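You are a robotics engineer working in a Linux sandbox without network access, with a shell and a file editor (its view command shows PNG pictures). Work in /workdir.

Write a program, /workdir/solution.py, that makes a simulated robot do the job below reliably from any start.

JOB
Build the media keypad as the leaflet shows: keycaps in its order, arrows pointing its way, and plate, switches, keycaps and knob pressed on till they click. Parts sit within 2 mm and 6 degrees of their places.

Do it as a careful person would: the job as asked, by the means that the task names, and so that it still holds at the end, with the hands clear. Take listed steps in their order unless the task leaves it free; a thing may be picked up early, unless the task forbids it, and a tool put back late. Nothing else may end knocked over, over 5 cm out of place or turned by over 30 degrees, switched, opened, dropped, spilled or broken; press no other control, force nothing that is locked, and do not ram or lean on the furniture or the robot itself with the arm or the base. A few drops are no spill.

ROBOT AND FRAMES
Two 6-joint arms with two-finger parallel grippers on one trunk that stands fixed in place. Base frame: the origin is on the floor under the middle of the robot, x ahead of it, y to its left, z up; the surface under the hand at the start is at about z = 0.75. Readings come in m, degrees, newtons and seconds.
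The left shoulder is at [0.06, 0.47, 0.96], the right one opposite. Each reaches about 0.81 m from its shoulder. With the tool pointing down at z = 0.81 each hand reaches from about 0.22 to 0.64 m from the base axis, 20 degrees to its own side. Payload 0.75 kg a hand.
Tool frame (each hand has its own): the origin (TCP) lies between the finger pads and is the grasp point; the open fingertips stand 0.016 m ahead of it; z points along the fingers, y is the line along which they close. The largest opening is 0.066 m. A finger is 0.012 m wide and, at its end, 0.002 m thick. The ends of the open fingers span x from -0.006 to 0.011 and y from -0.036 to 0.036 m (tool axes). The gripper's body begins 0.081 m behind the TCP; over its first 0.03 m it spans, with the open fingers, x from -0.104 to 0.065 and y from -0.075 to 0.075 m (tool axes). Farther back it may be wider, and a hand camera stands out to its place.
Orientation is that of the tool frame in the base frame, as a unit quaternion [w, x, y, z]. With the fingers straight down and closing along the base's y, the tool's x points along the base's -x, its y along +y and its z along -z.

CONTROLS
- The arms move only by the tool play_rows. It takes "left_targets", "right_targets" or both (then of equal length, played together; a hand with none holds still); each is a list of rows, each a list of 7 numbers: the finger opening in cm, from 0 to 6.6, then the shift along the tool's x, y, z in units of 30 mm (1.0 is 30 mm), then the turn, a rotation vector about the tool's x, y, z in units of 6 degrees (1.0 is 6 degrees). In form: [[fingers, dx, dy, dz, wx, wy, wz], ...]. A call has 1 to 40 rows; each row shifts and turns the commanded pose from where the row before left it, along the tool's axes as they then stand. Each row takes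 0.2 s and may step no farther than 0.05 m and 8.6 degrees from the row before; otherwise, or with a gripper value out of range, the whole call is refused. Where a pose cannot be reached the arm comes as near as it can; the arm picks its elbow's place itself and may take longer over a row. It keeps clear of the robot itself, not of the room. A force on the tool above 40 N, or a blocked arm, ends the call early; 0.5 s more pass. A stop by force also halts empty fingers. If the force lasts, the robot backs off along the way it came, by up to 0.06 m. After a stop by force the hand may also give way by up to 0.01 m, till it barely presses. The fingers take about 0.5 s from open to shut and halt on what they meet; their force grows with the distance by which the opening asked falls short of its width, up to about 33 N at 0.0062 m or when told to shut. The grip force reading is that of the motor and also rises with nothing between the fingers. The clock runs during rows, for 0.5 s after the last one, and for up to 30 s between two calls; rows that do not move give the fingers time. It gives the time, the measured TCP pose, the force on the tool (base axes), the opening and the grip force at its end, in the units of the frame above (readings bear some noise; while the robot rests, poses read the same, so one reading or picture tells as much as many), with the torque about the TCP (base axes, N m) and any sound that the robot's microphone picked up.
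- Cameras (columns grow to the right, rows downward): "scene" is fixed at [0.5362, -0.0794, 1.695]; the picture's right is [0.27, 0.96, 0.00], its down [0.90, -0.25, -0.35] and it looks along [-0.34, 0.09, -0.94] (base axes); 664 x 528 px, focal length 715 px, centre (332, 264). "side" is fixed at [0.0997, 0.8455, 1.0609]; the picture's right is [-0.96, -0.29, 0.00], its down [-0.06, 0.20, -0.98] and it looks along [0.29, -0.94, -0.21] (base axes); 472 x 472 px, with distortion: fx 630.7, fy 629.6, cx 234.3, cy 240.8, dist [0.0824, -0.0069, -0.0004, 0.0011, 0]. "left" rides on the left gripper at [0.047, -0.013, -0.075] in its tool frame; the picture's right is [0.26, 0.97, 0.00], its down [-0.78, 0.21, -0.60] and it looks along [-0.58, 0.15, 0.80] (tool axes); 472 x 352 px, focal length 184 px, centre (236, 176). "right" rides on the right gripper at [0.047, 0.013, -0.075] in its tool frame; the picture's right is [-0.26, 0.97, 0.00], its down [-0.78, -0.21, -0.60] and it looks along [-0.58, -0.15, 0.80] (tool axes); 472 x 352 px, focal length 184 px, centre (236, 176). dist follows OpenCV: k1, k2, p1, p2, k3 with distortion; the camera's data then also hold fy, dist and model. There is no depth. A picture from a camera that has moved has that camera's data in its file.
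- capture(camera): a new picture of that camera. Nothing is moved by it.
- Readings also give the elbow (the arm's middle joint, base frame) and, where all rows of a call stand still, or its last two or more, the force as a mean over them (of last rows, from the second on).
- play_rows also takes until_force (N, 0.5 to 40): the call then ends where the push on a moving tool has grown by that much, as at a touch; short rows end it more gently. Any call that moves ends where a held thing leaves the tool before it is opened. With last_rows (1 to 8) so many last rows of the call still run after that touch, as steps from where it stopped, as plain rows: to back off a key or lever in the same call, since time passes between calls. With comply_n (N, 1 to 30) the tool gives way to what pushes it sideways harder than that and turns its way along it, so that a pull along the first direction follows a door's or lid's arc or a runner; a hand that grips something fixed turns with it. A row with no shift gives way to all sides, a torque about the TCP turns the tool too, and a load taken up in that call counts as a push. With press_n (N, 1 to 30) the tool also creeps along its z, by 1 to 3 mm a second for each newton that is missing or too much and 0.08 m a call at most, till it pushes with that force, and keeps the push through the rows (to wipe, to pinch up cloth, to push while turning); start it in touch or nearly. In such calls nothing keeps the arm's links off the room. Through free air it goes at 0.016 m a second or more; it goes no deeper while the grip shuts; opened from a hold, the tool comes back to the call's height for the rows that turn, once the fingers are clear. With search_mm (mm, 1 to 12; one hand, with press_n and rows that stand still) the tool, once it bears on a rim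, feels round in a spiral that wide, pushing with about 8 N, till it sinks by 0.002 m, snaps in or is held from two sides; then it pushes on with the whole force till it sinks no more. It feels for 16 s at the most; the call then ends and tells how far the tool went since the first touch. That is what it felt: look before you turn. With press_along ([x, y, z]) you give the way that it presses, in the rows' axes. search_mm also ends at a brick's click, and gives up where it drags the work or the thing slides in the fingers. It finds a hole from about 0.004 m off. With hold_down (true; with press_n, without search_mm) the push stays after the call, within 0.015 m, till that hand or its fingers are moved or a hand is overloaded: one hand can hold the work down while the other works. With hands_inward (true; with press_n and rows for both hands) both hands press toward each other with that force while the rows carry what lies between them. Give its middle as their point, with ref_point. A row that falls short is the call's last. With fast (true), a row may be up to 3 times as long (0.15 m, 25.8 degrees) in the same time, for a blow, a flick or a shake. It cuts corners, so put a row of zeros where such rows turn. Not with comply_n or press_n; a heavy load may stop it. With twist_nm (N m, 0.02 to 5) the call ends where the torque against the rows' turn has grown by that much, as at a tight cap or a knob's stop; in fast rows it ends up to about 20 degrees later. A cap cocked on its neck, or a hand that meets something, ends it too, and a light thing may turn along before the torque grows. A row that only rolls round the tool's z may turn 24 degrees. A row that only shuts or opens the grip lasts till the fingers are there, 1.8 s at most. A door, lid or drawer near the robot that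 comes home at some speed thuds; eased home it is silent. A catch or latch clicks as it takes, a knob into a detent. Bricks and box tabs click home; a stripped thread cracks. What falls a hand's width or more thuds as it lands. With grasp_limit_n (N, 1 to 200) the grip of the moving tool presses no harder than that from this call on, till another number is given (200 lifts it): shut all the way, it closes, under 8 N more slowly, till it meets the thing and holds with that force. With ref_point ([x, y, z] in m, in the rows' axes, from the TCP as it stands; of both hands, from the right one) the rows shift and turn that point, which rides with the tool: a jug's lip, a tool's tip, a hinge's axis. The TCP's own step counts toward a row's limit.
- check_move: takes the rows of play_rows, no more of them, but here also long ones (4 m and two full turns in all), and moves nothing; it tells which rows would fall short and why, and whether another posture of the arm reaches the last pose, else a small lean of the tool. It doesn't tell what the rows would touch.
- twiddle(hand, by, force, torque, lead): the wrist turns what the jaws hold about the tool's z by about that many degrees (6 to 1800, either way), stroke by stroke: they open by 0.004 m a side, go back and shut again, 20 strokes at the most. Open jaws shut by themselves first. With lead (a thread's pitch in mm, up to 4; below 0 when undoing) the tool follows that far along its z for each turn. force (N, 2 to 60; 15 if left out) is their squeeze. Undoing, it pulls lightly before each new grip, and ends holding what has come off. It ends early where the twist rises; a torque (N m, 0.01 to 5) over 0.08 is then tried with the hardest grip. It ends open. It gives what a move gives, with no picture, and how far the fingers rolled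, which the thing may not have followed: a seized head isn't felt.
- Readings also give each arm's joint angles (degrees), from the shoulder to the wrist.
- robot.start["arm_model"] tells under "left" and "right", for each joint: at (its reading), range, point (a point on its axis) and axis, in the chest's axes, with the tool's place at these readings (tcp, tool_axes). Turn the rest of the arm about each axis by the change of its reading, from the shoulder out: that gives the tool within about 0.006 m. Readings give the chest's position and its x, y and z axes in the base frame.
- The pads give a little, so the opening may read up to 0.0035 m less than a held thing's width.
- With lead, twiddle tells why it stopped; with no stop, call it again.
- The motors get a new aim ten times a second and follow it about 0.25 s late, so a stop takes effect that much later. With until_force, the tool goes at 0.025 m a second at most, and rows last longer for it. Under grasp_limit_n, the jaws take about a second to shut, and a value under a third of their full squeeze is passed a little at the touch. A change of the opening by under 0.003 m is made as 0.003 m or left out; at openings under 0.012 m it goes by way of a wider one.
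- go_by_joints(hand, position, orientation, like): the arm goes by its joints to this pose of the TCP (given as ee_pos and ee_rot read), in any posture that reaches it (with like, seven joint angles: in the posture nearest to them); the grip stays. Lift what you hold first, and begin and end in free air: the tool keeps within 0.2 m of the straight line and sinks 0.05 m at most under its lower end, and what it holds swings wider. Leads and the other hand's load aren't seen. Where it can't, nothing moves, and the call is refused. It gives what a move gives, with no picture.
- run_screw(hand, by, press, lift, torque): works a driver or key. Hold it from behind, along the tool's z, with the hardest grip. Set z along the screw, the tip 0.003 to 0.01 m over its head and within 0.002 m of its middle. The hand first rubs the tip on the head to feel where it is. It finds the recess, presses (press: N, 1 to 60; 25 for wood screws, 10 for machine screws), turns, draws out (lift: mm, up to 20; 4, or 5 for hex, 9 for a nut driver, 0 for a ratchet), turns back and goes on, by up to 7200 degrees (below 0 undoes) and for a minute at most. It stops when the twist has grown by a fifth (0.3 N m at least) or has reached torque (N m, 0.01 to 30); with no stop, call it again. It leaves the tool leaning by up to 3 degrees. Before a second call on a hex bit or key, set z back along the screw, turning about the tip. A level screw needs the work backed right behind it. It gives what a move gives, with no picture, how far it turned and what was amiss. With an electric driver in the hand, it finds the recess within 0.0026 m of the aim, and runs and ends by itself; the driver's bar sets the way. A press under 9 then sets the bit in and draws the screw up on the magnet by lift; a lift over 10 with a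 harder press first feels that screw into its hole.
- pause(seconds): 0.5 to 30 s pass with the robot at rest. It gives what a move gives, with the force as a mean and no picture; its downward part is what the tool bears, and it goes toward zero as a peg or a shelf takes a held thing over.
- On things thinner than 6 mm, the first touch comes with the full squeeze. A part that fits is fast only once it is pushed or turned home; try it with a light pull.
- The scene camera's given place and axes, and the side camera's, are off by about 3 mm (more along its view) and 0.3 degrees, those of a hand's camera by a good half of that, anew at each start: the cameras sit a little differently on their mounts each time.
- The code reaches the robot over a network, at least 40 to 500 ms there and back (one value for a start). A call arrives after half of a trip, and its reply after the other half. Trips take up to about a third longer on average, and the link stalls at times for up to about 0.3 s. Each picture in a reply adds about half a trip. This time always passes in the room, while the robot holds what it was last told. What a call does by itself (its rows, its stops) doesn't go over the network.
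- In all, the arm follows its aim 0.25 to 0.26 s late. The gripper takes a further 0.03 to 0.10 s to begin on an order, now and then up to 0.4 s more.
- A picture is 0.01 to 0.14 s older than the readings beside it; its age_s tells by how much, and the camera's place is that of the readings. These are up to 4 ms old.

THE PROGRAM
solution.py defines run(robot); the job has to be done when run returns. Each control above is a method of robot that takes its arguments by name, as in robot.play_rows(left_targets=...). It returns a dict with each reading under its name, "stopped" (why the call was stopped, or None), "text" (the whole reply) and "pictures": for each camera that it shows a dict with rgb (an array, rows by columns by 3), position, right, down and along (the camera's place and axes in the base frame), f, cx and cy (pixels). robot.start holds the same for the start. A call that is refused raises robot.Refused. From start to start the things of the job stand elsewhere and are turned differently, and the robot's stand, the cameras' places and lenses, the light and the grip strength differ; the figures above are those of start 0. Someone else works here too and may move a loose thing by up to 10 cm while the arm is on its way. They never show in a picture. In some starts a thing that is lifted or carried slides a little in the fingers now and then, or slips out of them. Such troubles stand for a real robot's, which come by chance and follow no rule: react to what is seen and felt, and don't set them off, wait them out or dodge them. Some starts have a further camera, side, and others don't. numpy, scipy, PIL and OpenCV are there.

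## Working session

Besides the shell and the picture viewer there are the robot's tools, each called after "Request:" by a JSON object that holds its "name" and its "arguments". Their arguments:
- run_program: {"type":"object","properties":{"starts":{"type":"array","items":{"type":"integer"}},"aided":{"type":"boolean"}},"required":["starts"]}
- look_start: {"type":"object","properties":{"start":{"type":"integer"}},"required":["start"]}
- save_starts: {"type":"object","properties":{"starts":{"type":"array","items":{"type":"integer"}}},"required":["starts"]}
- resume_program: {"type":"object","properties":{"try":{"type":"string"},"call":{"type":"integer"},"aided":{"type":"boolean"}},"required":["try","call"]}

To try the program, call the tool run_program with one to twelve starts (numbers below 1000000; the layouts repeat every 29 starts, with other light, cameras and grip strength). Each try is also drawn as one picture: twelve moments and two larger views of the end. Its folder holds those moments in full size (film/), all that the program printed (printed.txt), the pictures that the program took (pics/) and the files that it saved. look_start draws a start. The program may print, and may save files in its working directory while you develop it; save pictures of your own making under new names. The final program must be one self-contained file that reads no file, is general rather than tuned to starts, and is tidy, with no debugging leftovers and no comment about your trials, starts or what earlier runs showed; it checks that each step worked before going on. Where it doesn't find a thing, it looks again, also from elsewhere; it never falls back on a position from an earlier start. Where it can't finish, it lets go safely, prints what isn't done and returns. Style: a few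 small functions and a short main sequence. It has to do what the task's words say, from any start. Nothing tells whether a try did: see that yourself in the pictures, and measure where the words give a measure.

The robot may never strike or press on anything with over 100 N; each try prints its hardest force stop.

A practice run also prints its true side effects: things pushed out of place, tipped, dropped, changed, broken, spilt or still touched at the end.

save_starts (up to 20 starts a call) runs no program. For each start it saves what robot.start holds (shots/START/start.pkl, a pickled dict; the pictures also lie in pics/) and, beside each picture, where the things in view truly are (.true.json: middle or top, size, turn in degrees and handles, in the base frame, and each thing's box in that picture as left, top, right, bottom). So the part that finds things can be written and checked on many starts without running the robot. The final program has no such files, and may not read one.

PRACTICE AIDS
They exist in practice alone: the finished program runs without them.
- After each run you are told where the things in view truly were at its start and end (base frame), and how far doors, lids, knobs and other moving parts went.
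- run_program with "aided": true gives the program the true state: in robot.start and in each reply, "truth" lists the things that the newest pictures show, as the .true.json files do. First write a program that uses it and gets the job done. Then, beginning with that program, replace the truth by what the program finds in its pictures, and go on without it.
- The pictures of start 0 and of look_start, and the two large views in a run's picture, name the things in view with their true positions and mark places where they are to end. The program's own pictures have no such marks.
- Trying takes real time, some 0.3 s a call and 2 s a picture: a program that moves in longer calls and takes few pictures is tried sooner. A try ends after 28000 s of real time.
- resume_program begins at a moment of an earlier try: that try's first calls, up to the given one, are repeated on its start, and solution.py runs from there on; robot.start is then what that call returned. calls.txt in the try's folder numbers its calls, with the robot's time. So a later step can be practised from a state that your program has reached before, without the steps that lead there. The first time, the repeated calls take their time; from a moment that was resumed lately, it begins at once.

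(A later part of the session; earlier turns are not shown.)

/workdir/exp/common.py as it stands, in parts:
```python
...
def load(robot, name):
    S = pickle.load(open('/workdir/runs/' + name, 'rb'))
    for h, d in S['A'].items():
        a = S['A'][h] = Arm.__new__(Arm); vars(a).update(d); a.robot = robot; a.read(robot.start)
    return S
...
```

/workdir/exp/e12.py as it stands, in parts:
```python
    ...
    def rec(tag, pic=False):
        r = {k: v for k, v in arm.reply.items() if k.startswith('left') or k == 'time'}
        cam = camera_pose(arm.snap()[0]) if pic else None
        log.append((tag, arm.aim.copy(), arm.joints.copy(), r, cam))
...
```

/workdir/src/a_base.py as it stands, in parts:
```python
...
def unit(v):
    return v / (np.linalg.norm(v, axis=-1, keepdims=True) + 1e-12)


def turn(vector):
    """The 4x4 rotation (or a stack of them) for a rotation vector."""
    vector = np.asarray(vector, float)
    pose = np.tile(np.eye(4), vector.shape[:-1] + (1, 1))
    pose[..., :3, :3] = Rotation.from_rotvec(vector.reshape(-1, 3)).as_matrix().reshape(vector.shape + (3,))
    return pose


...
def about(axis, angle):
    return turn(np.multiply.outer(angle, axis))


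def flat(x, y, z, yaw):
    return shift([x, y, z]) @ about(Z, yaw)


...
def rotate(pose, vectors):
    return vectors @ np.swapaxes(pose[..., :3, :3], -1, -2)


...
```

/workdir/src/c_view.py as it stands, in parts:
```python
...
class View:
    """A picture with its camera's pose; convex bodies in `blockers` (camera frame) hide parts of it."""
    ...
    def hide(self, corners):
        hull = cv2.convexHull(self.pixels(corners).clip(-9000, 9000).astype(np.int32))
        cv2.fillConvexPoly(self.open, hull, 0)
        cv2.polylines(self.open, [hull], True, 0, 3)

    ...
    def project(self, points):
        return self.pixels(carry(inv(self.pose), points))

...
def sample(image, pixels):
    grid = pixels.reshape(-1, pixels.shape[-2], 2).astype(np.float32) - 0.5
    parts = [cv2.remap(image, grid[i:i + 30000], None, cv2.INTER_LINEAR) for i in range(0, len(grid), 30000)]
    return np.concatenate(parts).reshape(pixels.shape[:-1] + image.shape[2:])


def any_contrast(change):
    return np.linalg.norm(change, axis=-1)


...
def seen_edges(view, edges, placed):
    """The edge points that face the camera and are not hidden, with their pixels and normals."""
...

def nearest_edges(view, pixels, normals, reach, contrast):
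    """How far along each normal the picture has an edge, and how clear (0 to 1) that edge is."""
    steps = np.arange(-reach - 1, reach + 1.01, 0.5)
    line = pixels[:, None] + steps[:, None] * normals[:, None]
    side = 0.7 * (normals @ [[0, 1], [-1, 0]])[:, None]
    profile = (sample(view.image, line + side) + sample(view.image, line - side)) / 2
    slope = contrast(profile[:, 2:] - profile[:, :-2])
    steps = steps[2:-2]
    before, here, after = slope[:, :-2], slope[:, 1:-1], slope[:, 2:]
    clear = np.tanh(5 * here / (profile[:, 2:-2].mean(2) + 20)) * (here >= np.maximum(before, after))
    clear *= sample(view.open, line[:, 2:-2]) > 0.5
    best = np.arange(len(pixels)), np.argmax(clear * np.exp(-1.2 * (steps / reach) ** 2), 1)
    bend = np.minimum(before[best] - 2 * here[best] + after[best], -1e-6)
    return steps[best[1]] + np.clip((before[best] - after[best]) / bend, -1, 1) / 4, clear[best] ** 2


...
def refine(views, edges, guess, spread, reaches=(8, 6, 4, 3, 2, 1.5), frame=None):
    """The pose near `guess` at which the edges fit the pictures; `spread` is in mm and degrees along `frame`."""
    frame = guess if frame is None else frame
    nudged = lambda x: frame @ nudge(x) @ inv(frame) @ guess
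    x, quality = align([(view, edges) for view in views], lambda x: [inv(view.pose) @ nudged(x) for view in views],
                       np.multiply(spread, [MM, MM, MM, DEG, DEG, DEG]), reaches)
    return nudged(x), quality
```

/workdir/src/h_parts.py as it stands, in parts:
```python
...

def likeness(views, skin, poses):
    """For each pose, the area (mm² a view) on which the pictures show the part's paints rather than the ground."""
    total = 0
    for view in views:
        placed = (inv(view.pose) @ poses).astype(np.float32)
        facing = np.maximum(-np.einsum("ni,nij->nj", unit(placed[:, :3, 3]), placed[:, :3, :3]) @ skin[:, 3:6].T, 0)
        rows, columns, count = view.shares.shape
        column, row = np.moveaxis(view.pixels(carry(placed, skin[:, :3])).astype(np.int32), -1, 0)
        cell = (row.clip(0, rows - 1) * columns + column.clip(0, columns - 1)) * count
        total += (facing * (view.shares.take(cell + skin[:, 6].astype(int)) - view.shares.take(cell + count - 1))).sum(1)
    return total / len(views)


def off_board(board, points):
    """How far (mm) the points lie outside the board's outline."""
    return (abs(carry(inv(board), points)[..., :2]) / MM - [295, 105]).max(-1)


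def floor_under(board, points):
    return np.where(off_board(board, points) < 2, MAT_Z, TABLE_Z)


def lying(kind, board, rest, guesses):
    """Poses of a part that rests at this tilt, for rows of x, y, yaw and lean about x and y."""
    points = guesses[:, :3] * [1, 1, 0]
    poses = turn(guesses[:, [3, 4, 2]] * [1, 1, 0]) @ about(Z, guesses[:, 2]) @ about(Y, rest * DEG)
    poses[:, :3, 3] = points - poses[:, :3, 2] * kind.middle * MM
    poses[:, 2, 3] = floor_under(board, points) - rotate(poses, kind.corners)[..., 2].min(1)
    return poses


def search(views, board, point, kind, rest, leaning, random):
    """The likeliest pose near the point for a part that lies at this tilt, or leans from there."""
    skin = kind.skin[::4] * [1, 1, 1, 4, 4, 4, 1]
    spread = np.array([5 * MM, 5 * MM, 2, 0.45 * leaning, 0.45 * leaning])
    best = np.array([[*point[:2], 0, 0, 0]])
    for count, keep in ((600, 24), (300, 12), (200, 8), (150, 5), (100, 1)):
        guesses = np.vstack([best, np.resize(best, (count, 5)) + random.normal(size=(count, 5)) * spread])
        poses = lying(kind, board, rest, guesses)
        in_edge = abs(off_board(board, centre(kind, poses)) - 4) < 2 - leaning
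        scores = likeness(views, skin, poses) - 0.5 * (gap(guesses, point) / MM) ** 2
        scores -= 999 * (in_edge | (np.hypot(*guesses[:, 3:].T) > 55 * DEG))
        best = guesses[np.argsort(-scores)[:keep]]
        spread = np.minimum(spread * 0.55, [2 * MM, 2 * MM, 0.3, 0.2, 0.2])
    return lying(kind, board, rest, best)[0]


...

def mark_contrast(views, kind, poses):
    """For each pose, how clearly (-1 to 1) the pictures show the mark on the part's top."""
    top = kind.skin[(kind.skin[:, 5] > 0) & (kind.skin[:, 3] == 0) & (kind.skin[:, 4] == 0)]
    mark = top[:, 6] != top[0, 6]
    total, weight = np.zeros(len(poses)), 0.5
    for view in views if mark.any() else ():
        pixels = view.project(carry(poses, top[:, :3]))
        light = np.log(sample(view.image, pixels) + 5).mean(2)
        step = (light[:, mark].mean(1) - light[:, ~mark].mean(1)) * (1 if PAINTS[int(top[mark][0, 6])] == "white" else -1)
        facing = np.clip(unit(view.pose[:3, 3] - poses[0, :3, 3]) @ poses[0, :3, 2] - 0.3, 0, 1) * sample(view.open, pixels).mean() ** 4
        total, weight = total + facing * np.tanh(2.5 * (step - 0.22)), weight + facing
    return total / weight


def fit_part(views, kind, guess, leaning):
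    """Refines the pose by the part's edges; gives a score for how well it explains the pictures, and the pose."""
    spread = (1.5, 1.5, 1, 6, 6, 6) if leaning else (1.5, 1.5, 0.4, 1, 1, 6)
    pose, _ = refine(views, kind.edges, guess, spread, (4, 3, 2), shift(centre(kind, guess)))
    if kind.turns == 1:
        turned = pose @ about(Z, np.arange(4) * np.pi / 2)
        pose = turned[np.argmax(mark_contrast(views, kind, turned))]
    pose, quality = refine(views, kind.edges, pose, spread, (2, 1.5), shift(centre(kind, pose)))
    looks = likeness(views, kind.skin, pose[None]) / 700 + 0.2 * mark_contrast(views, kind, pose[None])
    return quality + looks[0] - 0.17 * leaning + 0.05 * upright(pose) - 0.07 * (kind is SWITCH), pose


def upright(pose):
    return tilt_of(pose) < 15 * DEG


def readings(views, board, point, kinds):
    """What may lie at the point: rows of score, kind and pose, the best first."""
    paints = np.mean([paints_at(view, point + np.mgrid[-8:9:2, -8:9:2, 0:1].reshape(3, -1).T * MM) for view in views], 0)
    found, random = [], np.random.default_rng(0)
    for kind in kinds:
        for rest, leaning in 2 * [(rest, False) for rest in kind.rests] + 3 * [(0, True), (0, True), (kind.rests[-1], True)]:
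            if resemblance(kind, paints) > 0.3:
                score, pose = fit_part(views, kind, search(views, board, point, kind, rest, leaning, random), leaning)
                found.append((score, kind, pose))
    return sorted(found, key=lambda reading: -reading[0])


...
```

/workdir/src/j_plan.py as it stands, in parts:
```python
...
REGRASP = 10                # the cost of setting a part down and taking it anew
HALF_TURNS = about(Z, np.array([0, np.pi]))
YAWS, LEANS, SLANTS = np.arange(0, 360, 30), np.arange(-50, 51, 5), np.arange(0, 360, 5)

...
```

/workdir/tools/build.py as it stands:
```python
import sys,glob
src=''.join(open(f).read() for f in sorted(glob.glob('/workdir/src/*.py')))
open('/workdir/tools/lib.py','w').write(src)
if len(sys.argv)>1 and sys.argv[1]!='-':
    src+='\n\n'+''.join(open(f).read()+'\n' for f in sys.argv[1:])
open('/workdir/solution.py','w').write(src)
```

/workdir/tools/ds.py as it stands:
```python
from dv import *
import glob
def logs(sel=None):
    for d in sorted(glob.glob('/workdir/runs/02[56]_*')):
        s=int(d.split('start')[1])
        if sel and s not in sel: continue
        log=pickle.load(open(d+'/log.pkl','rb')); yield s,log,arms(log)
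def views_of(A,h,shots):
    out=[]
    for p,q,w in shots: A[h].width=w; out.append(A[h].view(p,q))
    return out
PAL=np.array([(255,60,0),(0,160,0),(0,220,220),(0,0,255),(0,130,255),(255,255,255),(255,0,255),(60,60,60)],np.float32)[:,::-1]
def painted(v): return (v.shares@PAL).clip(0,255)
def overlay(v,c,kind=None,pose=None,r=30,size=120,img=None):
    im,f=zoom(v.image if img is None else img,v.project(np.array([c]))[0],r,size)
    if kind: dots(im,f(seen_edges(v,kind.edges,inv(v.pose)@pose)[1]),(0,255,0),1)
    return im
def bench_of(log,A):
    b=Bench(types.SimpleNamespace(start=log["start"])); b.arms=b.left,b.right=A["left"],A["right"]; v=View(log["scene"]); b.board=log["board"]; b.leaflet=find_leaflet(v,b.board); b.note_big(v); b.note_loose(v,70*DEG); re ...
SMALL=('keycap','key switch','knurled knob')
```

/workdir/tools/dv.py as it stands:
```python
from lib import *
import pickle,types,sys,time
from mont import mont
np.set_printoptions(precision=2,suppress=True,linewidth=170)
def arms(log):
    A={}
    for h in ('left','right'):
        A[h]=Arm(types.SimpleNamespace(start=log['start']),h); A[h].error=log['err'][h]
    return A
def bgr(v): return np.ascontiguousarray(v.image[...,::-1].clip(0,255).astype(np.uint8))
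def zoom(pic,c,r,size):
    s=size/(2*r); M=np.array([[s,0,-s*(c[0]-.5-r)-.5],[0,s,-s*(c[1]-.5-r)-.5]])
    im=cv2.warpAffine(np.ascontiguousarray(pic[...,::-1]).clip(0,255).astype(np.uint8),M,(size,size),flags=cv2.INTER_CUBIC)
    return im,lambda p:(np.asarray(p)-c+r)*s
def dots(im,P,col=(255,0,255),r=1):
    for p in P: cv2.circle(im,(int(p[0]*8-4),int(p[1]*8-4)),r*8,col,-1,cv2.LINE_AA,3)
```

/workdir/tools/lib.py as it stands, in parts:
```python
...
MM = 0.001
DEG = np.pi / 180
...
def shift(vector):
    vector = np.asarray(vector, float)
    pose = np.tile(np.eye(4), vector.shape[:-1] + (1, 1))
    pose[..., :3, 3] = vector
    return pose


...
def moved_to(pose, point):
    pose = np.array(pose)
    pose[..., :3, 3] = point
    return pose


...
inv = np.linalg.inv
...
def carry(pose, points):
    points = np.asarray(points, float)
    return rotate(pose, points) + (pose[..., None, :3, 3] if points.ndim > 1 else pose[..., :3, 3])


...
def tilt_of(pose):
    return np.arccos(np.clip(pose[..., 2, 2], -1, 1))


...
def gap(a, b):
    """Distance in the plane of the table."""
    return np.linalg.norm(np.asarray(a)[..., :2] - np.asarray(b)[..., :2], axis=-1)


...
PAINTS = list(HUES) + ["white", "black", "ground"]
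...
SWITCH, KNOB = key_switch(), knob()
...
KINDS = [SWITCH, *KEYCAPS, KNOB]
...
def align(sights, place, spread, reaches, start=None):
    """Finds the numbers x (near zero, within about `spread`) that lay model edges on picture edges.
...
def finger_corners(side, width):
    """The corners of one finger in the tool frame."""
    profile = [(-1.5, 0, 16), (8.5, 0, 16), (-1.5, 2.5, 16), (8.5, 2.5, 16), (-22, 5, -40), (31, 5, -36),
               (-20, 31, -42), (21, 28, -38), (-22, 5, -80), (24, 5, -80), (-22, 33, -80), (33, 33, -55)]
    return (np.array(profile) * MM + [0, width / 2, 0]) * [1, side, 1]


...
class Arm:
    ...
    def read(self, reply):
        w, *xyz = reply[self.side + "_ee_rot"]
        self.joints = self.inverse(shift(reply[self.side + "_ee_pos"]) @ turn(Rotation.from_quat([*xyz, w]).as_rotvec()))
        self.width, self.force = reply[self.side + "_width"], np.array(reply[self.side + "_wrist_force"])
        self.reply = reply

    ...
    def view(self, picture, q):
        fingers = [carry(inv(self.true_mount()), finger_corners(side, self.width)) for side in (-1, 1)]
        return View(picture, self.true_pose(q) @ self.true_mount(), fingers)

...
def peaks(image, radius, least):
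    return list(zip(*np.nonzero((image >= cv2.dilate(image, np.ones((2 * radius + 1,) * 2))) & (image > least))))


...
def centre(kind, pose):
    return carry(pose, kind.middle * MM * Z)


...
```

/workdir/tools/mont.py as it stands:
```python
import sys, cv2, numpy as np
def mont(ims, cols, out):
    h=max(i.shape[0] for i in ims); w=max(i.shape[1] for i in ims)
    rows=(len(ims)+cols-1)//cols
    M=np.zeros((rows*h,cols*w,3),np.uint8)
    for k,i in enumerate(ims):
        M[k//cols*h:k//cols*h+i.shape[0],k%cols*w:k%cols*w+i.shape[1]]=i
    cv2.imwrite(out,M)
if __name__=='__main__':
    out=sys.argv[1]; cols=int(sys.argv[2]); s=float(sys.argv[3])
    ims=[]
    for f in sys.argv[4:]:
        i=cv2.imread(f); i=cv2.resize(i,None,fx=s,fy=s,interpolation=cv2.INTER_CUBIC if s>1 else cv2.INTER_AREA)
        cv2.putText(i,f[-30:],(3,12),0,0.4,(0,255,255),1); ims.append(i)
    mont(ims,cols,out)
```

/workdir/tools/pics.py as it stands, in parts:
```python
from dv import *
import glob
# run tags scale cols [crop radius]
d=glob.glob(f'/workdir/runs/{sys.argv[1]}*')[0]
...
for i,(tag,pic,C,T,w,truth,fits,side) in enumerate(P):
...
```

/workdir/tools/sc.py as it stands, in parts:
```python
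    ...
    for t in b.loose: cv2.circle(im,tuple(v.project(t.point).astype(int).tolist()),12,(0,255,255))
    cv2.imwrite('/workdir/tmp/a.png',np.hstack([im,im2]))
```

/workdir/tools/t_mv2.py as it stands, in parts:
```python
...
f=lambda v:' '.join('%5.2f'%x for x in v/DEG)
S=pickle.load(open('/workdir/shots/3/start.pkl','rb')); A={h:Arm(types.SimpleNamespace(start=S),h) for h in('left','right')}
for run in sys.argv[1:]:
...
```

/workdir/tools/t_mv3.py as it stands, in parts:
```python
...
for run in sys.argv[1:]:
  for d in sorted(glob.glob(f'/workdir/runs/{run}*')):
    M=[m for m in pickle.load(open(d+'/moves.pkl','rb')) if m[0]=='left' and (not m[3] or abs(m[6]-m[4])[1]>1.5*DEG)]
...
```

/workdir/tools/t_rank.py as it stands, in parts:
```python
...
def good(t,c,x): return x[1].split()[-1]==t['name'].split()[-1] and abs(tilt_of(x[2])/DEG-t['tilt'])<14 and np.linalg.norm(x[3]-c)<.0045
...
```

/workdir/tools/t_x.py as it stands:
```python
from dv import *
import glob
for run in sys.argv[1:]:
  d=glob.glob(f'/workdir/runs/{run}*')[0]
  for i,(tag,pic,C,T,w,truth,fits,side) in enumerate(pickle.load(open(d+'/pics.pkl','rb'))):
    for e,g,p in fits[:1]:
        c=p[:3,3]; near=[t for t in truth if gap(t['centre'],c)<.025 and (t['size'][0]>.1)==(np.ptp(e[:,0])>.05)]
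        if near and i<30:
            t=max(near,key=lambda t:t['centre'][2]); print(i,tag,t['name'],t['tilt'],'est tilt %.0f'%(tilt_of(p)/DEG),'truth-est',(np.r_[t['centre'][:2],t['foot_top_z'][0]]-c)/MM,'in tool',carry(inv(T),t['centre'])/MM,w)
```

```bash
cd /workdir && cp -r src bak/src_0715 && python3 - <<'E'
import re
p='src/c_view.py'; s=open(p).read()
s=s.replace('''def nearest_edges(''','''def clearness(change, level):
    return np.tanh(5 * change / (level.mean(-1) + 20))


def nearest_edges(''')
s=s.replace('''clear = np.tanh(5 * here / (profile[:, 2:-2].mean(2) + 20)) * (here >= np.maximum(before, after))''','''clear = clearness(here, profile[:, 2:-2]) * (here >= np.maximum(before, after))''')
s=s.replace('''    return nudged(x), quality

''','''    return nudged(x), quality


def locate(view, edges, guess, spread, frame=None):
    """Like `refine`, but from several starts along the frame's x and y, so that no edge is taken for its neighbour."""
    frame = guess if frame is None else frame
    steps = np.stack(np.meshgrid(*[np.arange(-2.5, 2.51, 0.5 / size) * size for size in spread[:2]], [0]), -1)[:, :, 0]
    poses = frame @ shift(steps * MM) @ inv(frame) @ guess
    points, _, normals = seen_edges(view, edges, inv(view.pose) @ guess)
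    if len(points) < 10:
        return guess, 0
    pixels = view.project(carry(poses, points))
    one, other = sample(view.image, pixels + 0.8 * normals), sample(view.image, pixels - 0.8 * normals)
    scores = (clearness(any_contrast(one - other), (one + other) / 2) ** 2).mean(-1).astype(np.float32)
    starts = [poses[peak] for peak in sorted(peaks(scores, 2, 0), key=lambda peak: -scores[peak])[:4]]
    fits = [refine([view], edges, start, spread, (3, 2, 1.5), frame) for start in starts]
    fits.append(refine([view], edges, guess, spread, (6, 4, 3, 2, 1.5), frame))
    way = lambda pose: (inv(frame) @ pose @ inv(guess) @ frame)[:2, 3] / MM / spread[:2]
    return max(fits, key=lambda fit: fit[1] - 0.01 * (way(fit[0]) ** 2).sum())

''')
open(p,'w').write(s)
E
python3 tools/build.py; cd tools; cat > t_loc.py <<'E'
from dv import *
import glob
rng=np.random.default_rng(0); ims=[]; S=pickle.load(open('/workdir/shots/3/start.pkl','rb')); t0=time.process_time(); N=0
for run in sys.argv[1:]:
  for d in sorted(glob.glob(f'/workdir/runs/{run}*')):
    bad=0;n=0
    for i,(tag,pic,C,T,w,truth,fits,side) in enumerate(pickle.load(open(d+'/pics.pkl','rb'))):
        if tag=='inspect': continue
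        v=View(pic,C,[carry(inv(C)@T,finger_corners(s,w)) for s in(-1,1)])
        for e,g,p in fits:
            kind=next((k for k in KINDS if k.edges.shape==e.shape and np.allclose(k.edges,e)),None)
            if kind and w>(kind.width+3)*MM: sp,fr=(2.5,2.5,.4,1,1,3),shift(centre(kind,p))
            elif kind: sp,fr=(1.5,.7,1,2,4,2),moved_to(T,centre(kind,p))
            else: sp,fr=(2,2,.5,.4,.4,1),p
            p0,q0=refine([v],e,p,sp,(1.5,),fr)
            R=[locate(v,e,fr@shift(np.r_[rng.uniform(-1.3,1.3,2)*sp[:2],0]*MM*(k>0))@inv(fr)@p,sp,fr) for k in range(3)]; N+=3
            off=[np.linalg.norm(v.project(centre(kind or KNOB,r[0]))-v.project(centre(kind or KNOB,p))) for r in R]; n+=1
            if max(off)>1.3:
                bad+=1; print(d[-11:],i,tag,kind and kind.name,'q0 %.2f'%q0,['%.2f %.1fpx'%(r[1],o) for r,o in zip(R,off)])
                im,f=zoom(255*(pic['rgb']/255.)**.7,v.project(centre(kind,p) if kind else carry(T,[0,0,.03])),35 if kind else 80,220)
                dots(im,f(seen_edges(v,e,inv(C)@R[np.argmax(off)][0])[1])); cv2.putText(im,f'{d[-11:]} {i}',(3,14),0,.45,(0,255,255),1); ims.append(im)
            if kind: v.hide(carry(inv(C)@R[0][0],kind.corners))
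    print(d,bad,n)
print((time.process_time()-t0)/N)
mont(ims[:36],6,'/workdir/tmp/a.png')
E
python3 t_loc.py 028 029
```

```text
028_start16 3 measure_big None q0 0.55 ['0.60 4.5px', '0.56 1.1px', '0.60 4.5px']
/workdir/runs/028_start16 1 6
/028_start8 3 measure_big None q0 0.57 ['0.60 1.5px', '0.60 1.5px', '0.60 1.5px']
/workdir/runs/028_start8 1 36
029_start16 10 pick_up switch q0 0.24 ['0.39 5.2px', '0.39 5.2px', '0.39 5.2px']
029_start16 11 pick_up switch q0 0.23 ['0.56 5.7px', '0.56 5.7px', '0.56 5.7px']
029_start16 12 insert switch q0 0.30 ['0.60 5.8px', '0.61 5.8px', '0.60 5.9px']
029_start16 13 lower switch q0 0.35 ['0.64 5.5px', '0.64 5.5px', '0.65 5.5px']
029_start16 14 lower switch q0 0.38 ['0.66 5.8px', '0.67 5.8px', '0.66 5.8px']
029_start16 15 lower switch q0 0.35 ['0.63 5.9px', '0.63 5.9px', '0.64 5.9px']
029_start16 16 lower switch q0 0.39 ['0.69 6.0px', '0.71 5.9px', '0.70 6.0px']
029_start16 17 lower switch q0 0.35 ['0.67 5.9px', '0.67 5.9px', '0.66 5.9px']
029_start16 18 lower switch q0 0.43 ['0.65 5.6px', '0.65 5.6px', '0.65 5.6px']
029_start16 19 lower switch q0 0.38 ['0.63 5.6px', '0.63 5.6px', '0.64 5.6px']
029_start16 20 lower switch q0 0.32 ['0.63 5.8px', '0.63 5.8px', '0.63 5.8px']
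029_start16 21 lower switch q0 0.32 ['0.54 5.5px', '0.55 5.6px', '0.34 4.9px']
/workdir/runs/029_start16 12 28
/workdir/runs/029_start19 0 8
029_start21 5 measure_big None q0 0.36 ['0.37 0.9px', '0.36 1.9px', '0.38 2.0px']
029_start21 18 insert None q0 0.32 ['0.61 4.9px', '0.61 4.8px', '0.60 4.8px']
029_start21 19 lower None q0 0.30 ['0.67 4.9px', '0.68 4.9px', '0.67 4.9px']
029_start21 20 lower None q0 0.29 ['0.70 5.3px', '0.70 5.3px', '0.70 5.3px']
029_start21 21 lower None q0 0.30 ['0.69 5.2px', '0.69 5.2px', '0.69 5.2px']
029_start21 22 lower None q0 0.32 ['0.70 5.1px', '0.71 5.1px', '0.71 5.1px']
029_start21 23 lower None q0 0.31 ['0.70 5.1px', '0.70 5.1px', '0.70 5.1px']
029_start21 24 lower None q0 0.30 ['0.71 5.1px', '0.71 5.1px', '0.71 5.1px']
029_start21 25 lower None q0 0.29 ['0.70 5.1px', '0.70 5.1px', '0.70 5.1px']
029_start21 26 lower None q0 0.30 ['0.70 5.2px', '0.70 5.2px', '0.70 5.2px']
029_start21 27 lower None q0 0.34 ['0.71 5.1px', '0.70 5.1px', '0.70 5.1px']
/workdir/runs/029_start21 11 32
/029_start8 2 measure_big None q0 0.50 ['0.59 2.4px', '0.59 2.4px', '0.59 2.4px']
/workdir/runs/029_start8 1 63
0.016691699712909444
```

View /workdir/tmp/a.png

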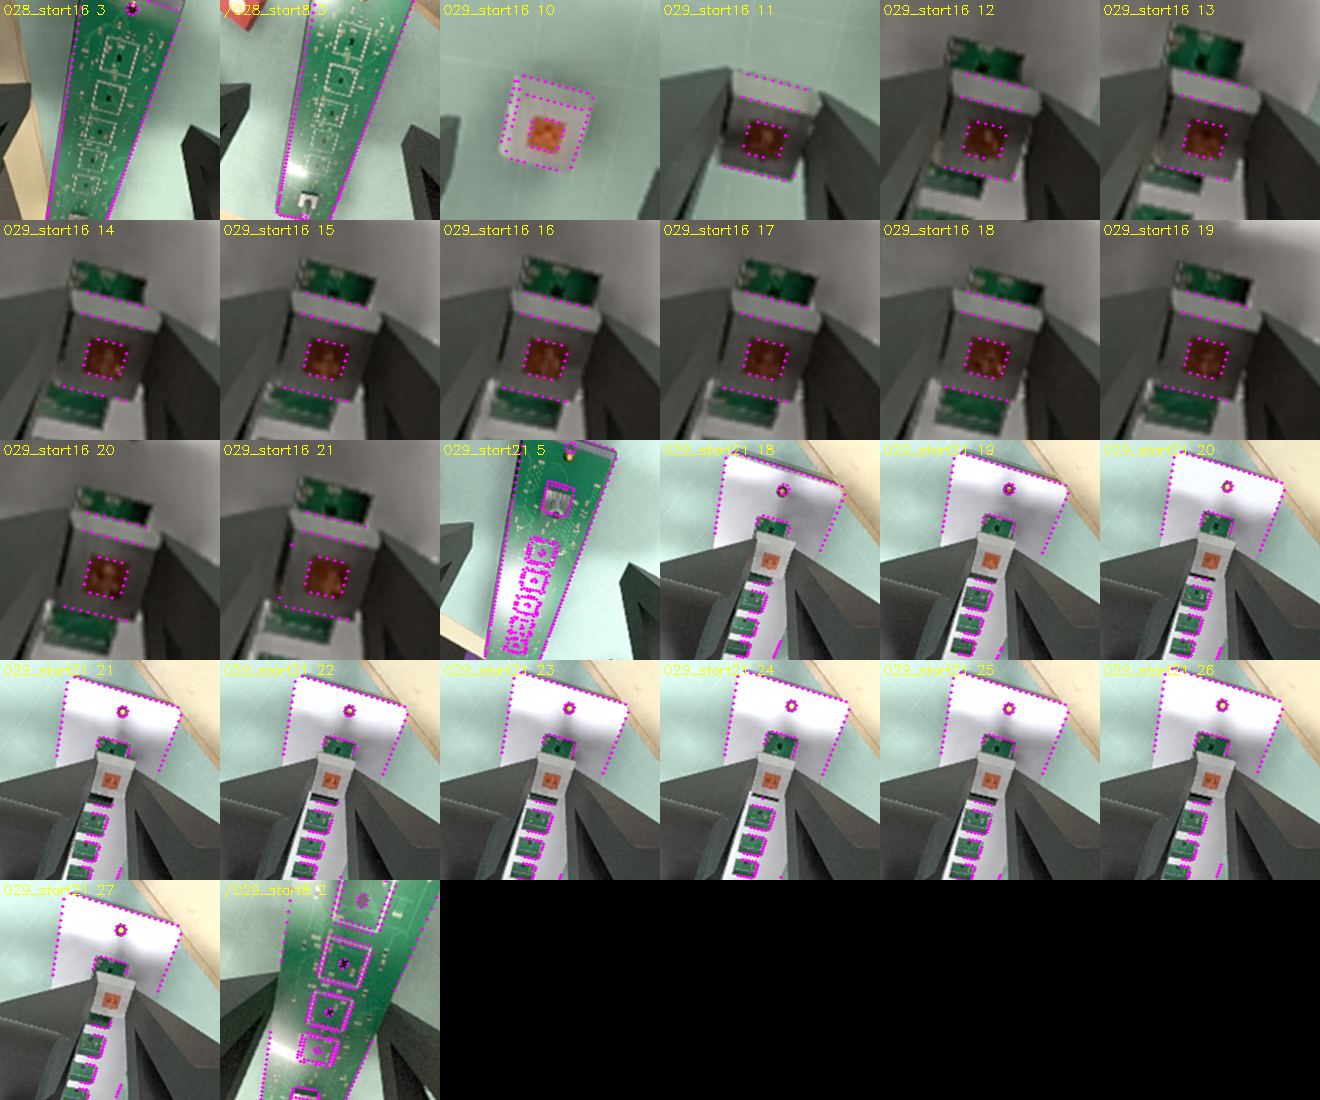

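```bash
cd /workdir/tools && sed -n 1,60p ../runs/029_start21/out.txt; python3 t_x.py 029_start21 | head -12; python3 pics.py 029_start21 2-7 1.4 2
```

```text
 > calibrate #3 t4 right 
 < calibrate 0.602 
 > calibrate #24 t35 left 
 < calibrate 0.601 
 > place_case #44 t61 
  > move_big #44 t61  case
   > measure_big #44 t61  case
    measure_big pic0 q0.80 [0.1 0.6 0.7 0.0 0.1 -0.1]
   settle 3 [0.4 0.4 1.0 -0.2 0.1 0.1]
   width 0.0459
   move_big pic1 q0.79 [0.5 0.1 -0.5 -0.1 -1.1 -0.1]
   > lower #55 t78 left 4
    settle 5 [-0.5 -0.8 2.8 0.3 0.0 0.3]
    slide [-0.6 -1.7 1.9 0.2 0.0 0.1] F [ 4.7 -5.4  3.5]
    slide [-0.4 -1.2 -1.1 0.5 -0.1 -0.1] F [-15.   18.3   5.6]
   < lower 0.060
 > fit_circuit_board #64 t89 
  > move_big #64 t89  circuit board case 5.800
   > measure_big #64 t89  case
    measure_big pic2 q0.85 [0.8 -2.1 0.6 -0.0 -0.2 0.2]
   > measure_big #66 t91  circuit board
    measure_big pic3 q0.67 [1.3 1.1 0.2 0.0 0.3 -0.2]
   settle 4 [-0.4 0.5 -0.2 -0.0 0.2 -0.2]
   width 0.0389
   move_big pic4 q0.61 [-0.6 -0.7 -2.4 0.6 1.9 0.3]
   > lower #78 t116 left 5.800
    settle 5 [-0.2 -0.4 1.3 0.0 0.1 -0.3]
    slide [-0.1 0.8 -0.1 -0.1 0.1 -0.3] F [-1.6  3.1  3.3]
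    slide [-0.1 0.1 -0.9 -0.0 -0.1 -0.0] F [-8.3  8.7  5.2]
   < lower -0.119
 > fit_plate #87 t128 
  > move_big #87 t128  plate circuit board 3.500
   > measure_big #87 t128  circuit board
    measure_big pic5 q0.36 [1.2 -0.3 3.0 -0.1 -0.2 -0.0]
   > measure_big #89 t130  plate
    measure_big pic6 q0.62 [0.4 0.5 1.2 0.0 0.3 -0.2]
   settle 2 [-0.3 -0.6 -0.2 0.1 0.0 -0.5]
   width 0.0455
   move_big pic7 q0.67 [1.2 1.0 -0.4 0.6 0.0 -0.0]
   > lower #99 t154 left 3.500
    settle 1 [0.7 0.2 -0.1 0.1 0.0 -0.1]
    slide [-0.2 -1.9 1.0 0.4 -0.2 -0.1] F [-0.1  0.4  6.8]
    slide [-0.3 0.7 -0.6 0.1 -0.2 -0.2] F [-8.3 11.6  4.2]
   < lower -0.389
  > press_on #104 t161 left 0.028 12 20 26 31 35 39 44 50 56
   settle 3 [0.0 0.5 0.2 0.1 0.0 -0.1]
   slide [-0.0 -0.1 0.3 0.1 0.0 -0.1] F [ 1.7 -1.   2.4]
   push 12 [0.2 0.1 0.5 -0.1 -0.0 -0.3] F [ 8.3 -8.7  9.1]
   push 20 [-0.1 -0.3 0.6 0.0 -0.1 -0.4] F [-1.8  1.3 15. ]
   !! 113 ['heard: snap'] None [7.7, -8.7, 20.0]
   push 26 [0.4 -0.1 1.6 -0.1 -0.2 -0.4] F [ 7.7 -8.7 20. ]
   push 0 [0.8 -1.2 0.9 0.5 0.0 -0.4] F [-5.3  7.2 -1.2]
 > fit_small #115 t176  switch -54.100
  > inspect #115 t176  Thing(None [ 402. -279.  767.])
   pic9 white  1.06 T0 | white  1.06 T0 | white  0.90 T0 | white  0.89 T0 | white  0.89 T0
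  < Thing(white keycap [ 401. -279.  765.] T0) True
  > inspect #120 t187  Thing(None [450. -87. 767.])
   pic11 switch 0.71 T0 | switch 0.71 T0 | switch 0.55 T0 | switch 0.55 T0 | switch 0.54 T0
  < Thing(switch [450. -86. 769.] T0) True
  > choose_grasp #124 t194  Thing(switch [450. -86. 769.] T0)
0 measure_big keypad case 0 est tilt 0 truth-est [ 3.66  1.29 -0.71] in tool [-30.84   3.43  44.23] 0.0622
1 measure_big keypad case 2 est tilt 2 truth-est [ 3.06  1.27 -2.14] in tool [6.05 0.06 6.81] 0.0459
2 measure_big keypad case 0 est tilt 0 truth-est [ 3.85  0.95 -0.64] in tool [-33.53  -5.02  48.81] 0.0618
3 measure_big keypad circuit board 0 est tilt 0 truth-est [ 1.69  2.86 -0.19] in tool [-40.2   -1.44  41.35] 0.0618
4 measure_big keypad circuit board 2 est tilt 2 truth-est [ 2.78  1.58 -3.45] in tool [7.87 0.02 5.05] 0.0389
5 measure_big keypad circuit board 0 est tilt 0 truth-est [ 1.59  0.55 -3.84] in tool [-35.83  -0.81  47.9 ] 0.0618
6 measure_big switch plate 0 est tilt 0 truth-est [ 2.44  1.81 -1.24] in tool [-43.5    2.21  58.72] 0.0618
7 measure_big switch plate 1 est tilt 1 truth-est [ 2.43  2.05 -1.45] in tool [ 5.87 -0.61 15.46] 0.0455
9 inspect keycap 0 est tilt 0 truth-est [2.54 0.8  0.08] in tool [ 3.42 -3.49 54.51] 0.0451
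11 inspect key switch 0 est tilt 0 truth-est [ 3.66  1.39 -1.12] in tool [11.35 -3.17 52.84] 0.0451
12 pick_up key switch 0 est tilt 0 truth-est [ 4.42  1.93 -1.04] in tool [ 0.33  6.01 39.71] 0.0333
13 pick_up key switch 1 est tilt 2 truth-est [ 4.57  1.44 -1.28] in tool [ 3.51  4.36 13.43] 0.0144
```

View /workdir/tmp/a.png

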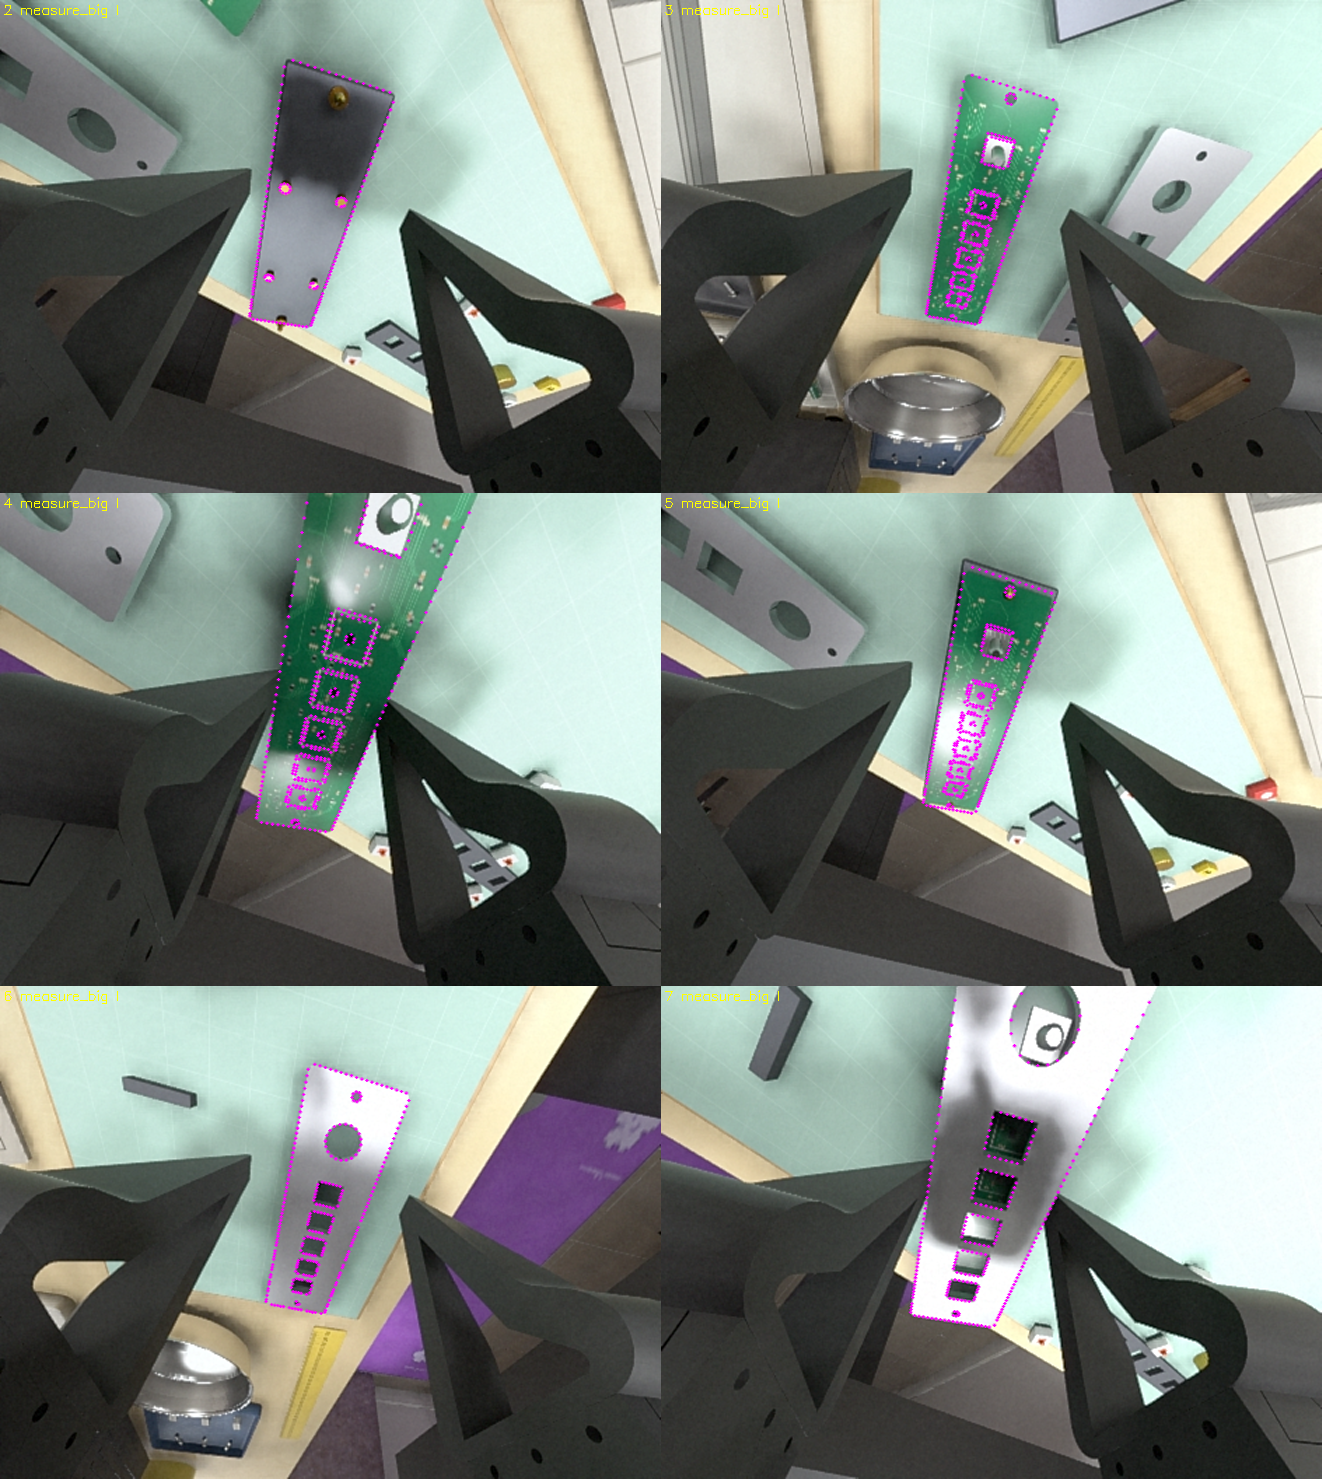

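```bash
cd /workdir && cat tools/t_rec.py tools/t_rank.py; grep -h -o "stopped[^|]*" runs/0*/calls.txt | sort | uniq -c | sort -rn | head; head -5 runs/029_start8/calls.txt
```

```text
from ds import *
from multiprocessing import Pool
def one(s):
  out=[]
  for s,log,A in logs([s]):
    b=bench_of(log,A)
    for k,(h,t,shots,n) in enumerate(log['close']):
        if not n or (s==34 and h=='right'): continue
        V=[b.sort_out(v) for v in views_of(A,h,shots)]; c=carry(log['fix'],t['centre']); p=min(b.loose,key=lambda o:gap(o.point,c)).point
        if gap(p,c)>.02: p=c
        for W in (V[:1],V[:2],V[:3])[:len(V)]:
            t0=time.process_time(); C=readings(W,b.board,p,KINDS); out.append((s,k,len(W),t,c,[(x[0],x[1].name,x[2],centre(x[1],x[2])) for x in C],time.process_time()-t0))
  return out
res=sum(Pool(2).map(one,[29,31,33,34,36,39,41,42,49,51,53,55]),[])
pickle.dump(res,open('/workdir/tmp/rec.pkl','wb'))
from ds import *
res=pickle.load(open('/workdir/tmp/rec.pkl','rb'))
def good(t,c,x): return x[1].split()[-1]==t['name'].split()[-1] and abs(tilt_of(x[2])/DEG-t['tilt'])<14 and np.linalg.norm(x[3]-c)<.0045
for multi in (1,2,3):
    R=[r for r in res if r[2]==multi]; print(multi,np.mean([r[6] for r in R]),np.percentile([r[5][0][0] for r in R if r[5]],[0,2,10,50,90]))
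    for r in R:
        g=np.array([good(r[3],r[4],x) for x in r[5]]); sc=np.array([x[0] for x in r[5]]); m=sc[g].max()-sc[~g].max() if g.any() else -9
        if m<.06: print(r[0],r[1],r[3]['name'][:6],r[3]['tilt'],'m%.2f'%m,' | '.join('%s%s %.2f T%d d%.1f'%('*'*int(g[i]),x[1][:6],x[0],tilt_of(x[2])/DEG,np.linalg.norm(x[3]-r[4])/MM) for i,x in enumerate(r[5][:3])))
1 1.8 s go_by_joints
2 4.0 s go_by_joints
3 4.1 s capture
4 7.2 s go_by_joints
5 7.3 s capture
```

```bash
cd /workdir/tools && cat >> t_rank.py <<'E'
    G=[(r,r[5][0]) for r in R if r[5] and good(r[3],r[4],r[5][0])]
    print('  right',len(G),'of',len(R),'z err',np.percentile([abs(x[3]-r[4])[2]/MM for r,x in G],[50,90,100]),'xy',np.percentile([gap(x[3],r[4])/MM for r,x in G],[50,90,100]),'tilt',np.percentile([abs(tilt_of(x[2])/DEG-r[3]['tilt']) for r,x in G],[50,90,100]))
E
time python3 t_rec.py; python3 t_rank.py
```

```text
1 0.5200771074590165 [0.44 0.47 0.6  0.84 1.23]
29 10 knurle 0 m-0.07 knob 1.10 T7 d9.2 | knob 1.08 T12 d8.3 | knob 1.08 T3 d9.4
31 4 key sw 104 m0.03 *switch 0.52 T101 d1.6 | *switch 0.51 T102 d1.6 | white  0.49 T0 d5.6
31 6 keycap 180 m-0.05 blue k 0.76 T98 d4.6 | blue k 0.72 T97 d4.6 | *blue k 0.71 T179 d2.7
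31 10 knurle 34 m0.00 *knob 0.87 T38 d3.8 | knob 0.86 T0 d7.2 | *knob 0.86 T38 d3.8
36 8 keycap 180 m0.02 *white  0.72 T179 d1.7 | *white  0.72 T179 d1.7 | white  0.71 T0 d1.3
41 9 keycap 0 m-0.35 white  0.77 T14 d1.8 | switch 0.67 T0 d3.5 | white  0.67 T18 d2.6
49 1 key sw 146 m0.05 *switch 0.51 T145 d1.7 | *switch 0.50 T145 d1.7 | switch 0.46 T104 d0.9
51 10 keycap 47 m-9.00 red ke 0.73 T179 d7.6 | red ke 0.70 T179 d7.5 | red ke 0.57 T0 d8.0
53 7 keycap 180 m0.04 *yellow 0.72 T179 d0.5 | *yellow 0.68 T179 d0.4 | yellow 0.68 T0 d1.3
55 8 key sw 146 m-0.00 white  0.44 T0 d3.5 | *switch 0.43 T145 d1.6 | *switch 0.43 T145 d1.6
  right 117 of 122 z err [0.2  0.82 2.19] xy [0.86 2.16 3.77] tilt [ 0.47  1.52 10.16]
2 0.9586076602377044 [0.4  0.44 0.58 0.83 1.25]
49 1 key sw 146 m0.04 *switch 0.44 T145 d1.5 | *switch 0.44 T145 d1.6 | switch 0.40 T104 d0.9
53 7 keycap 180 m0.06 *yellow 0.73 T179 d0.2 | *yellow 0.73 T179 d0.3 | yellow 0.67 T0 d1.4
  right 122 of 122 z err [0.49 1.23 3.36] xy [0.82 1.84 3.85] tilt [0.66 1.5  5.4 ]
3 1.2033274560000025 [0.33 0.38 0.47 0.72 0.9 ]
39 0 key sw 147 m0.01 *switch 0.33 T145 d1.4 | switch 0.31 T1 d2.0 | *switch 0.31 T145 d1.0
  right 30 of 30 z err [0.73 1.5  2.45] xy [0.8  1.82 2.74] tilt [1.03 1.96 4.1 ]
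real	2m14.401s
user	4m7.055s
sys	0m1.869s
```

```bash
cd /workdir && python3 - <<'E'
p='src/h_parts.py'; s=open(p).read()
a=s.index('def likeness('); b=s.index('def off_board(')
s=s[:a]+'''def likeness(view, skin, poses):
    """For each pose, the area (mm²) on which the picture shows the part's paints rather than the ground."""
    placed = (inv(view.pose) @ poses).astype(np.float32)
    facing = np.maximum(-np.einsum("ni,nij->nj", unit(placed[:, :3, 3]), placed[:, :3, :3]) @ skin[:, 3:6].T, 0)
    rows, columns, count = view.shares.shape
    column, row = np.moveaxis(view.pixels(carry(placed, skin[:, :3])).astype(np.int32), -1, 0)
    cell = (row.clip(0, rows - 1) * columns + column.clip(0, columns - 1)) * count
    return (facing * (view.shares.take(cell + skin[:, 6].astype(int)) - view.shares.take(cell + count - 1))).sum(1)


'''+s[b:]
s=s.replace('''scores = likeness(views, skin, poses) - 0.5''','''scores = np.mean([likeness(view, skin, poses) for view in views], 0) - 0.5''')
a=s.index('def mark_contrast('); b=s.index('def upright(')
s=s[:a]+'''def mark_contrast(views, kind, poses):
    """How clearly (-1 to 1) the pictures show the mark on the part's top, for each quarter turn from its pose in them."""
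    top = kind.skin[(kind.skin[:, 5] > 0) & (kind.skin[:, 3] == 0) & (kind.skin[:, 4] == 0)]
    mark = top[:, 6] != top[0, 6]
    total, weight = np.zeros(4), 0.5
    for view, pose in zip(views, poses) if mark.any() else ():
        pixels = view.project(carry(pose @ QUARTER_TURNS, top[:, :3]))
        light = np.log(sample(view.image, pixels) + 5).mean(2)
        step = (light[:, mark].mean(1) - light[:, ~mark].mean(1)) * (1 if PAINTS[int(top[mark][0, 6])] == "white" else -1)
        facing = np.clip(unit(view.pose[:3, 3] - pose[:3, 3]) @ pose[:3, 2] - 0.3, 0, 1) * sample(view.open, pixels).mean() ** 4
        total, weight = total + facing * np.tanh(2.5 * (step - 0.22)), weight + facing
    return total / weight


def fit_part(views, kind, guess, leaning):
    """Refines the pose by the part's edges, with each view a little off; gives how well it explains them, and the pose."""
    middle = shift(centre(kind, guess))
    spread = np.r_[np.array([6, 6, 6] if leaning else [1, 1, 6]) * DEG, np.tile([1.8, 1.8, 0.4], len(views)) * MM]
    poses = lambda x: shift(x[3:].reshape(-1, 3)) @ middle @ turn(x[:3]) @ inv(middle) @ guess
    place = lambda x: inv([view.pose for view in views]) @ poses(x)
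    sights = [(view, kind.edges) for view in views]
    x, _ = align(sights, place, spread, (4, 3, 2))
    if kind.turns == 1:
        guess = guess @ QUARTER_TURNS[np.argmax(mark_contrast(views, kind, poses(x)))]
    x, quality = align(sights, place, spread, (2, 1.5), x)
    paints = np.mean([likeness(view, kind.skin, pose[None]) for view, pose in zip(views, poses(x))])
    pose = moved_to(poses(x)[0], poses(x)[:, :3, 3].mean(0))
    looks = paints / 700 + 0.2 * mark_contrast(views, kind, poses(x))[0]
    return quality + looks - 0.17 * leaning + 0.05 * upright(pose) - 0.07 * (kind is SWITCH), pose


'''+s[b:]
s=s.replace('''                found.append((score, kind, pose))''','''                found.append((score, kind, grounded(kind, pose, floor_under(board, centre(kind, pose)))))''')
s=s.replace('''def lying(kind''','''def grounded(kind, poses, floor):
    """These poses, raised or lowered till the part stands on the floor."""
    return shift(np.multiply.outer(floor - carry(poses, kind.corners)[..., 2].min(-1), Z)) @ poses


def lying(kind''')
s=s.replace('''    poses[:, 2, 3] = floor_under(board, points) - rotate(poses, kind.corners)[..., 2].min(1)
    return poses
''','''    return grounded(kind, poses, floor_under(board, points))
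''')
open(p,'w').write(s)
p='src/a_base.py'; s=open(p).read()
s=s.replace('''def flat(x''','''QUARTER_TURNS = about(Z, np.arange(4) * np.pi / 2)
HALF_TURNS = QUARTER_TURNS[::2]


def flat(x''')
open(p,'w').write(s)
p='src/j_plan.py'; s=open(p).read()
s=s.replace('''HALF_TURNS = about(Z, np.array([0, np.pi]))\n''','')
open(p,'w').write(s)
E
python3 tools/build.py; cd tools; time python3 t_rec.py; python3 t_rank.py; python3 - <<'E'
from ds import *
res=pickle.load(open('/workdir/tmp/rec.pkl','rb'))
for r in res:
    if r[2]==2 and r[3]['tilt'] not in (0,180): print(r[0],r[1],r[3]['name'],r[3]['tilt'],r[3]['foot_top_z'],'est T%.0f'%(tilt_of(r[5][0][2])/DEG),(r[5][0][3]-r[4])/MM)
E
```

```text
1 0.5599695744016387 [0.41 0.46 0.59 0.84 1.23]
31 4 key sw 104 m-0.00 white  0.48 T0 d5.6 | *switch 0.48 T103 d1.7 | *switch 0.47 T103 d1.7
31 6 keycap 180 m-0.03 blue k 0.75 T97 d4.7 | blue k 0.74 T97 d4.8 | *blue k 0.72 T179 d2.7
31 10 knurle 34 m-0.02 knob 0.86 T0 d7.2 | *knob 0.84 T39 d3.5 | *knob 0.84 T38 d3.6
36 8 keycap 180 m0.02 *white  0.73 T179 d1.6 | *white  0.72 T179 d1.6 | white  0.70 T0 d1.3
51 10 keycap 47 m-9.00 red ke 0.72 T179 d7.6 | red ke 0.72 T179 d7.6 | red ke 0.58 T0 d8.0
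53 7 keycap 180 m0.04 *yellow 0.71 T179 d0.5 | *yellow 0.68 T179 d0.6 | yellow 0.67 T0 d1.2
55 8 key sw 146 m0.00 *switch 0.43 T145 d1.7 | white  0.43 T0 d3.4 | *switch 0.43 T145 d1.7
  right 118 of 122 z err [0.51 0.68 1.09] xy [0.85 2.13 2.95] tilt [0.28 0.87 4.95]
2 1.003363170672131 [0.44 0.47 0.63 0.85 1.28]
36 1 keycap 0 m0.00 *yellow 0.73 T0 d3.8 | yellow 0.73 T179 d1.8 | *yellow 0.72 T0 d3.8
49 1 key sw 146 m0.05 *switch 0.45 T145 d1.6 | *switch 0.44 T145 d1.6 | switch 0.40 T104 d0.6
53 7 keycap 180 m0.04 *yellow 0.72 T179 d0.6 | *yellow 0.72 T179 d0.6 | yellow 0.68 T0 d1.4
  right 122 of 122 z err [0.47 0.7  1.24] xy [0.79 1.9  3.77] tilt [0.44 1.12 4.21]
3 1.247110054033334 [0.39 0.42 0.48 0.76 0.99]
  right 30 of 30 z err [0.58 0.83 1.22] xy [0.81 1.72 3.07] tilt [0.84 2.3  3.31]
29 3 keycap 46 [0.75, 0.773] est T47 [-0.17  0.02 -0.33]
29 6 key switch 104 [0.748, 0.767] est T103 [-0.22  0.11  0.48]
31 0 key switch 104 [0.748, 0.767] est T103 [-0.44  1.09  0.52]
31 4 key switch 104 [0.748, 0.767] est T102 [0.77 1.06 0.45]
31 5 key switch 104 [0.748, 0.767] est T103 [1.12 2.92 0.52]
31 10 knurled knob 34 [0.75, 0.776] est T32 [ 1.04  2.21 -0.42]
33 10 knurled knob 90 [0.746, 0.775] est T90 [-1.34 -0.27  1.05]
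39 0 key switch 147 [0.746, 0.767] est T146 [-0.86  0.2   0.79]
41 10 knurled knob 90 [0.746, 0.775] est T91 [1.06 0.17 1.16]
42 2 key switch 5 [0.761, 0.777] est T1 [ 0.15  0.6  -0.91]
42 6 keycap 46 [0.75, 0.774] est T48 [ 0.48 -0.24  0.31]
49 1 key switch 146 [0.746, 0.767] est T146 [-0.87  1.03  0.8 ]
49 4 keycap 37 [0.75, 0.772] est T35 [-0.06 -0.29 -0.26]
49 6 keycap 47 [0.75, 0.774] est T49 [ 0.62 -0.71  0.41]
49 7 key switch 73 [0.749, 0.768] est T73 [-1.33  0.2   0.12]
51 0 key switch 104 [0.748, 0.767] est T104 [-0.15 -0.06  0.53]
51 10 keycap 47 [0.75, 0.774] est T49 [ 0.06 -0.09 -0.32]
53 0 key switch 73 [0.749, 0.768] est T73 [ 0.26 -1.09  0.11]
53 10 knurled knob 90 [0.746, 0.775] est T91 [-0.14 -0.21  1.24]
55 8 key switch 146 [0.746, 0.767] est T146 [ 0.98 -1.15  0.81]
real	2m23.402s
user	4m20.095s
sys	0m1.861s
```

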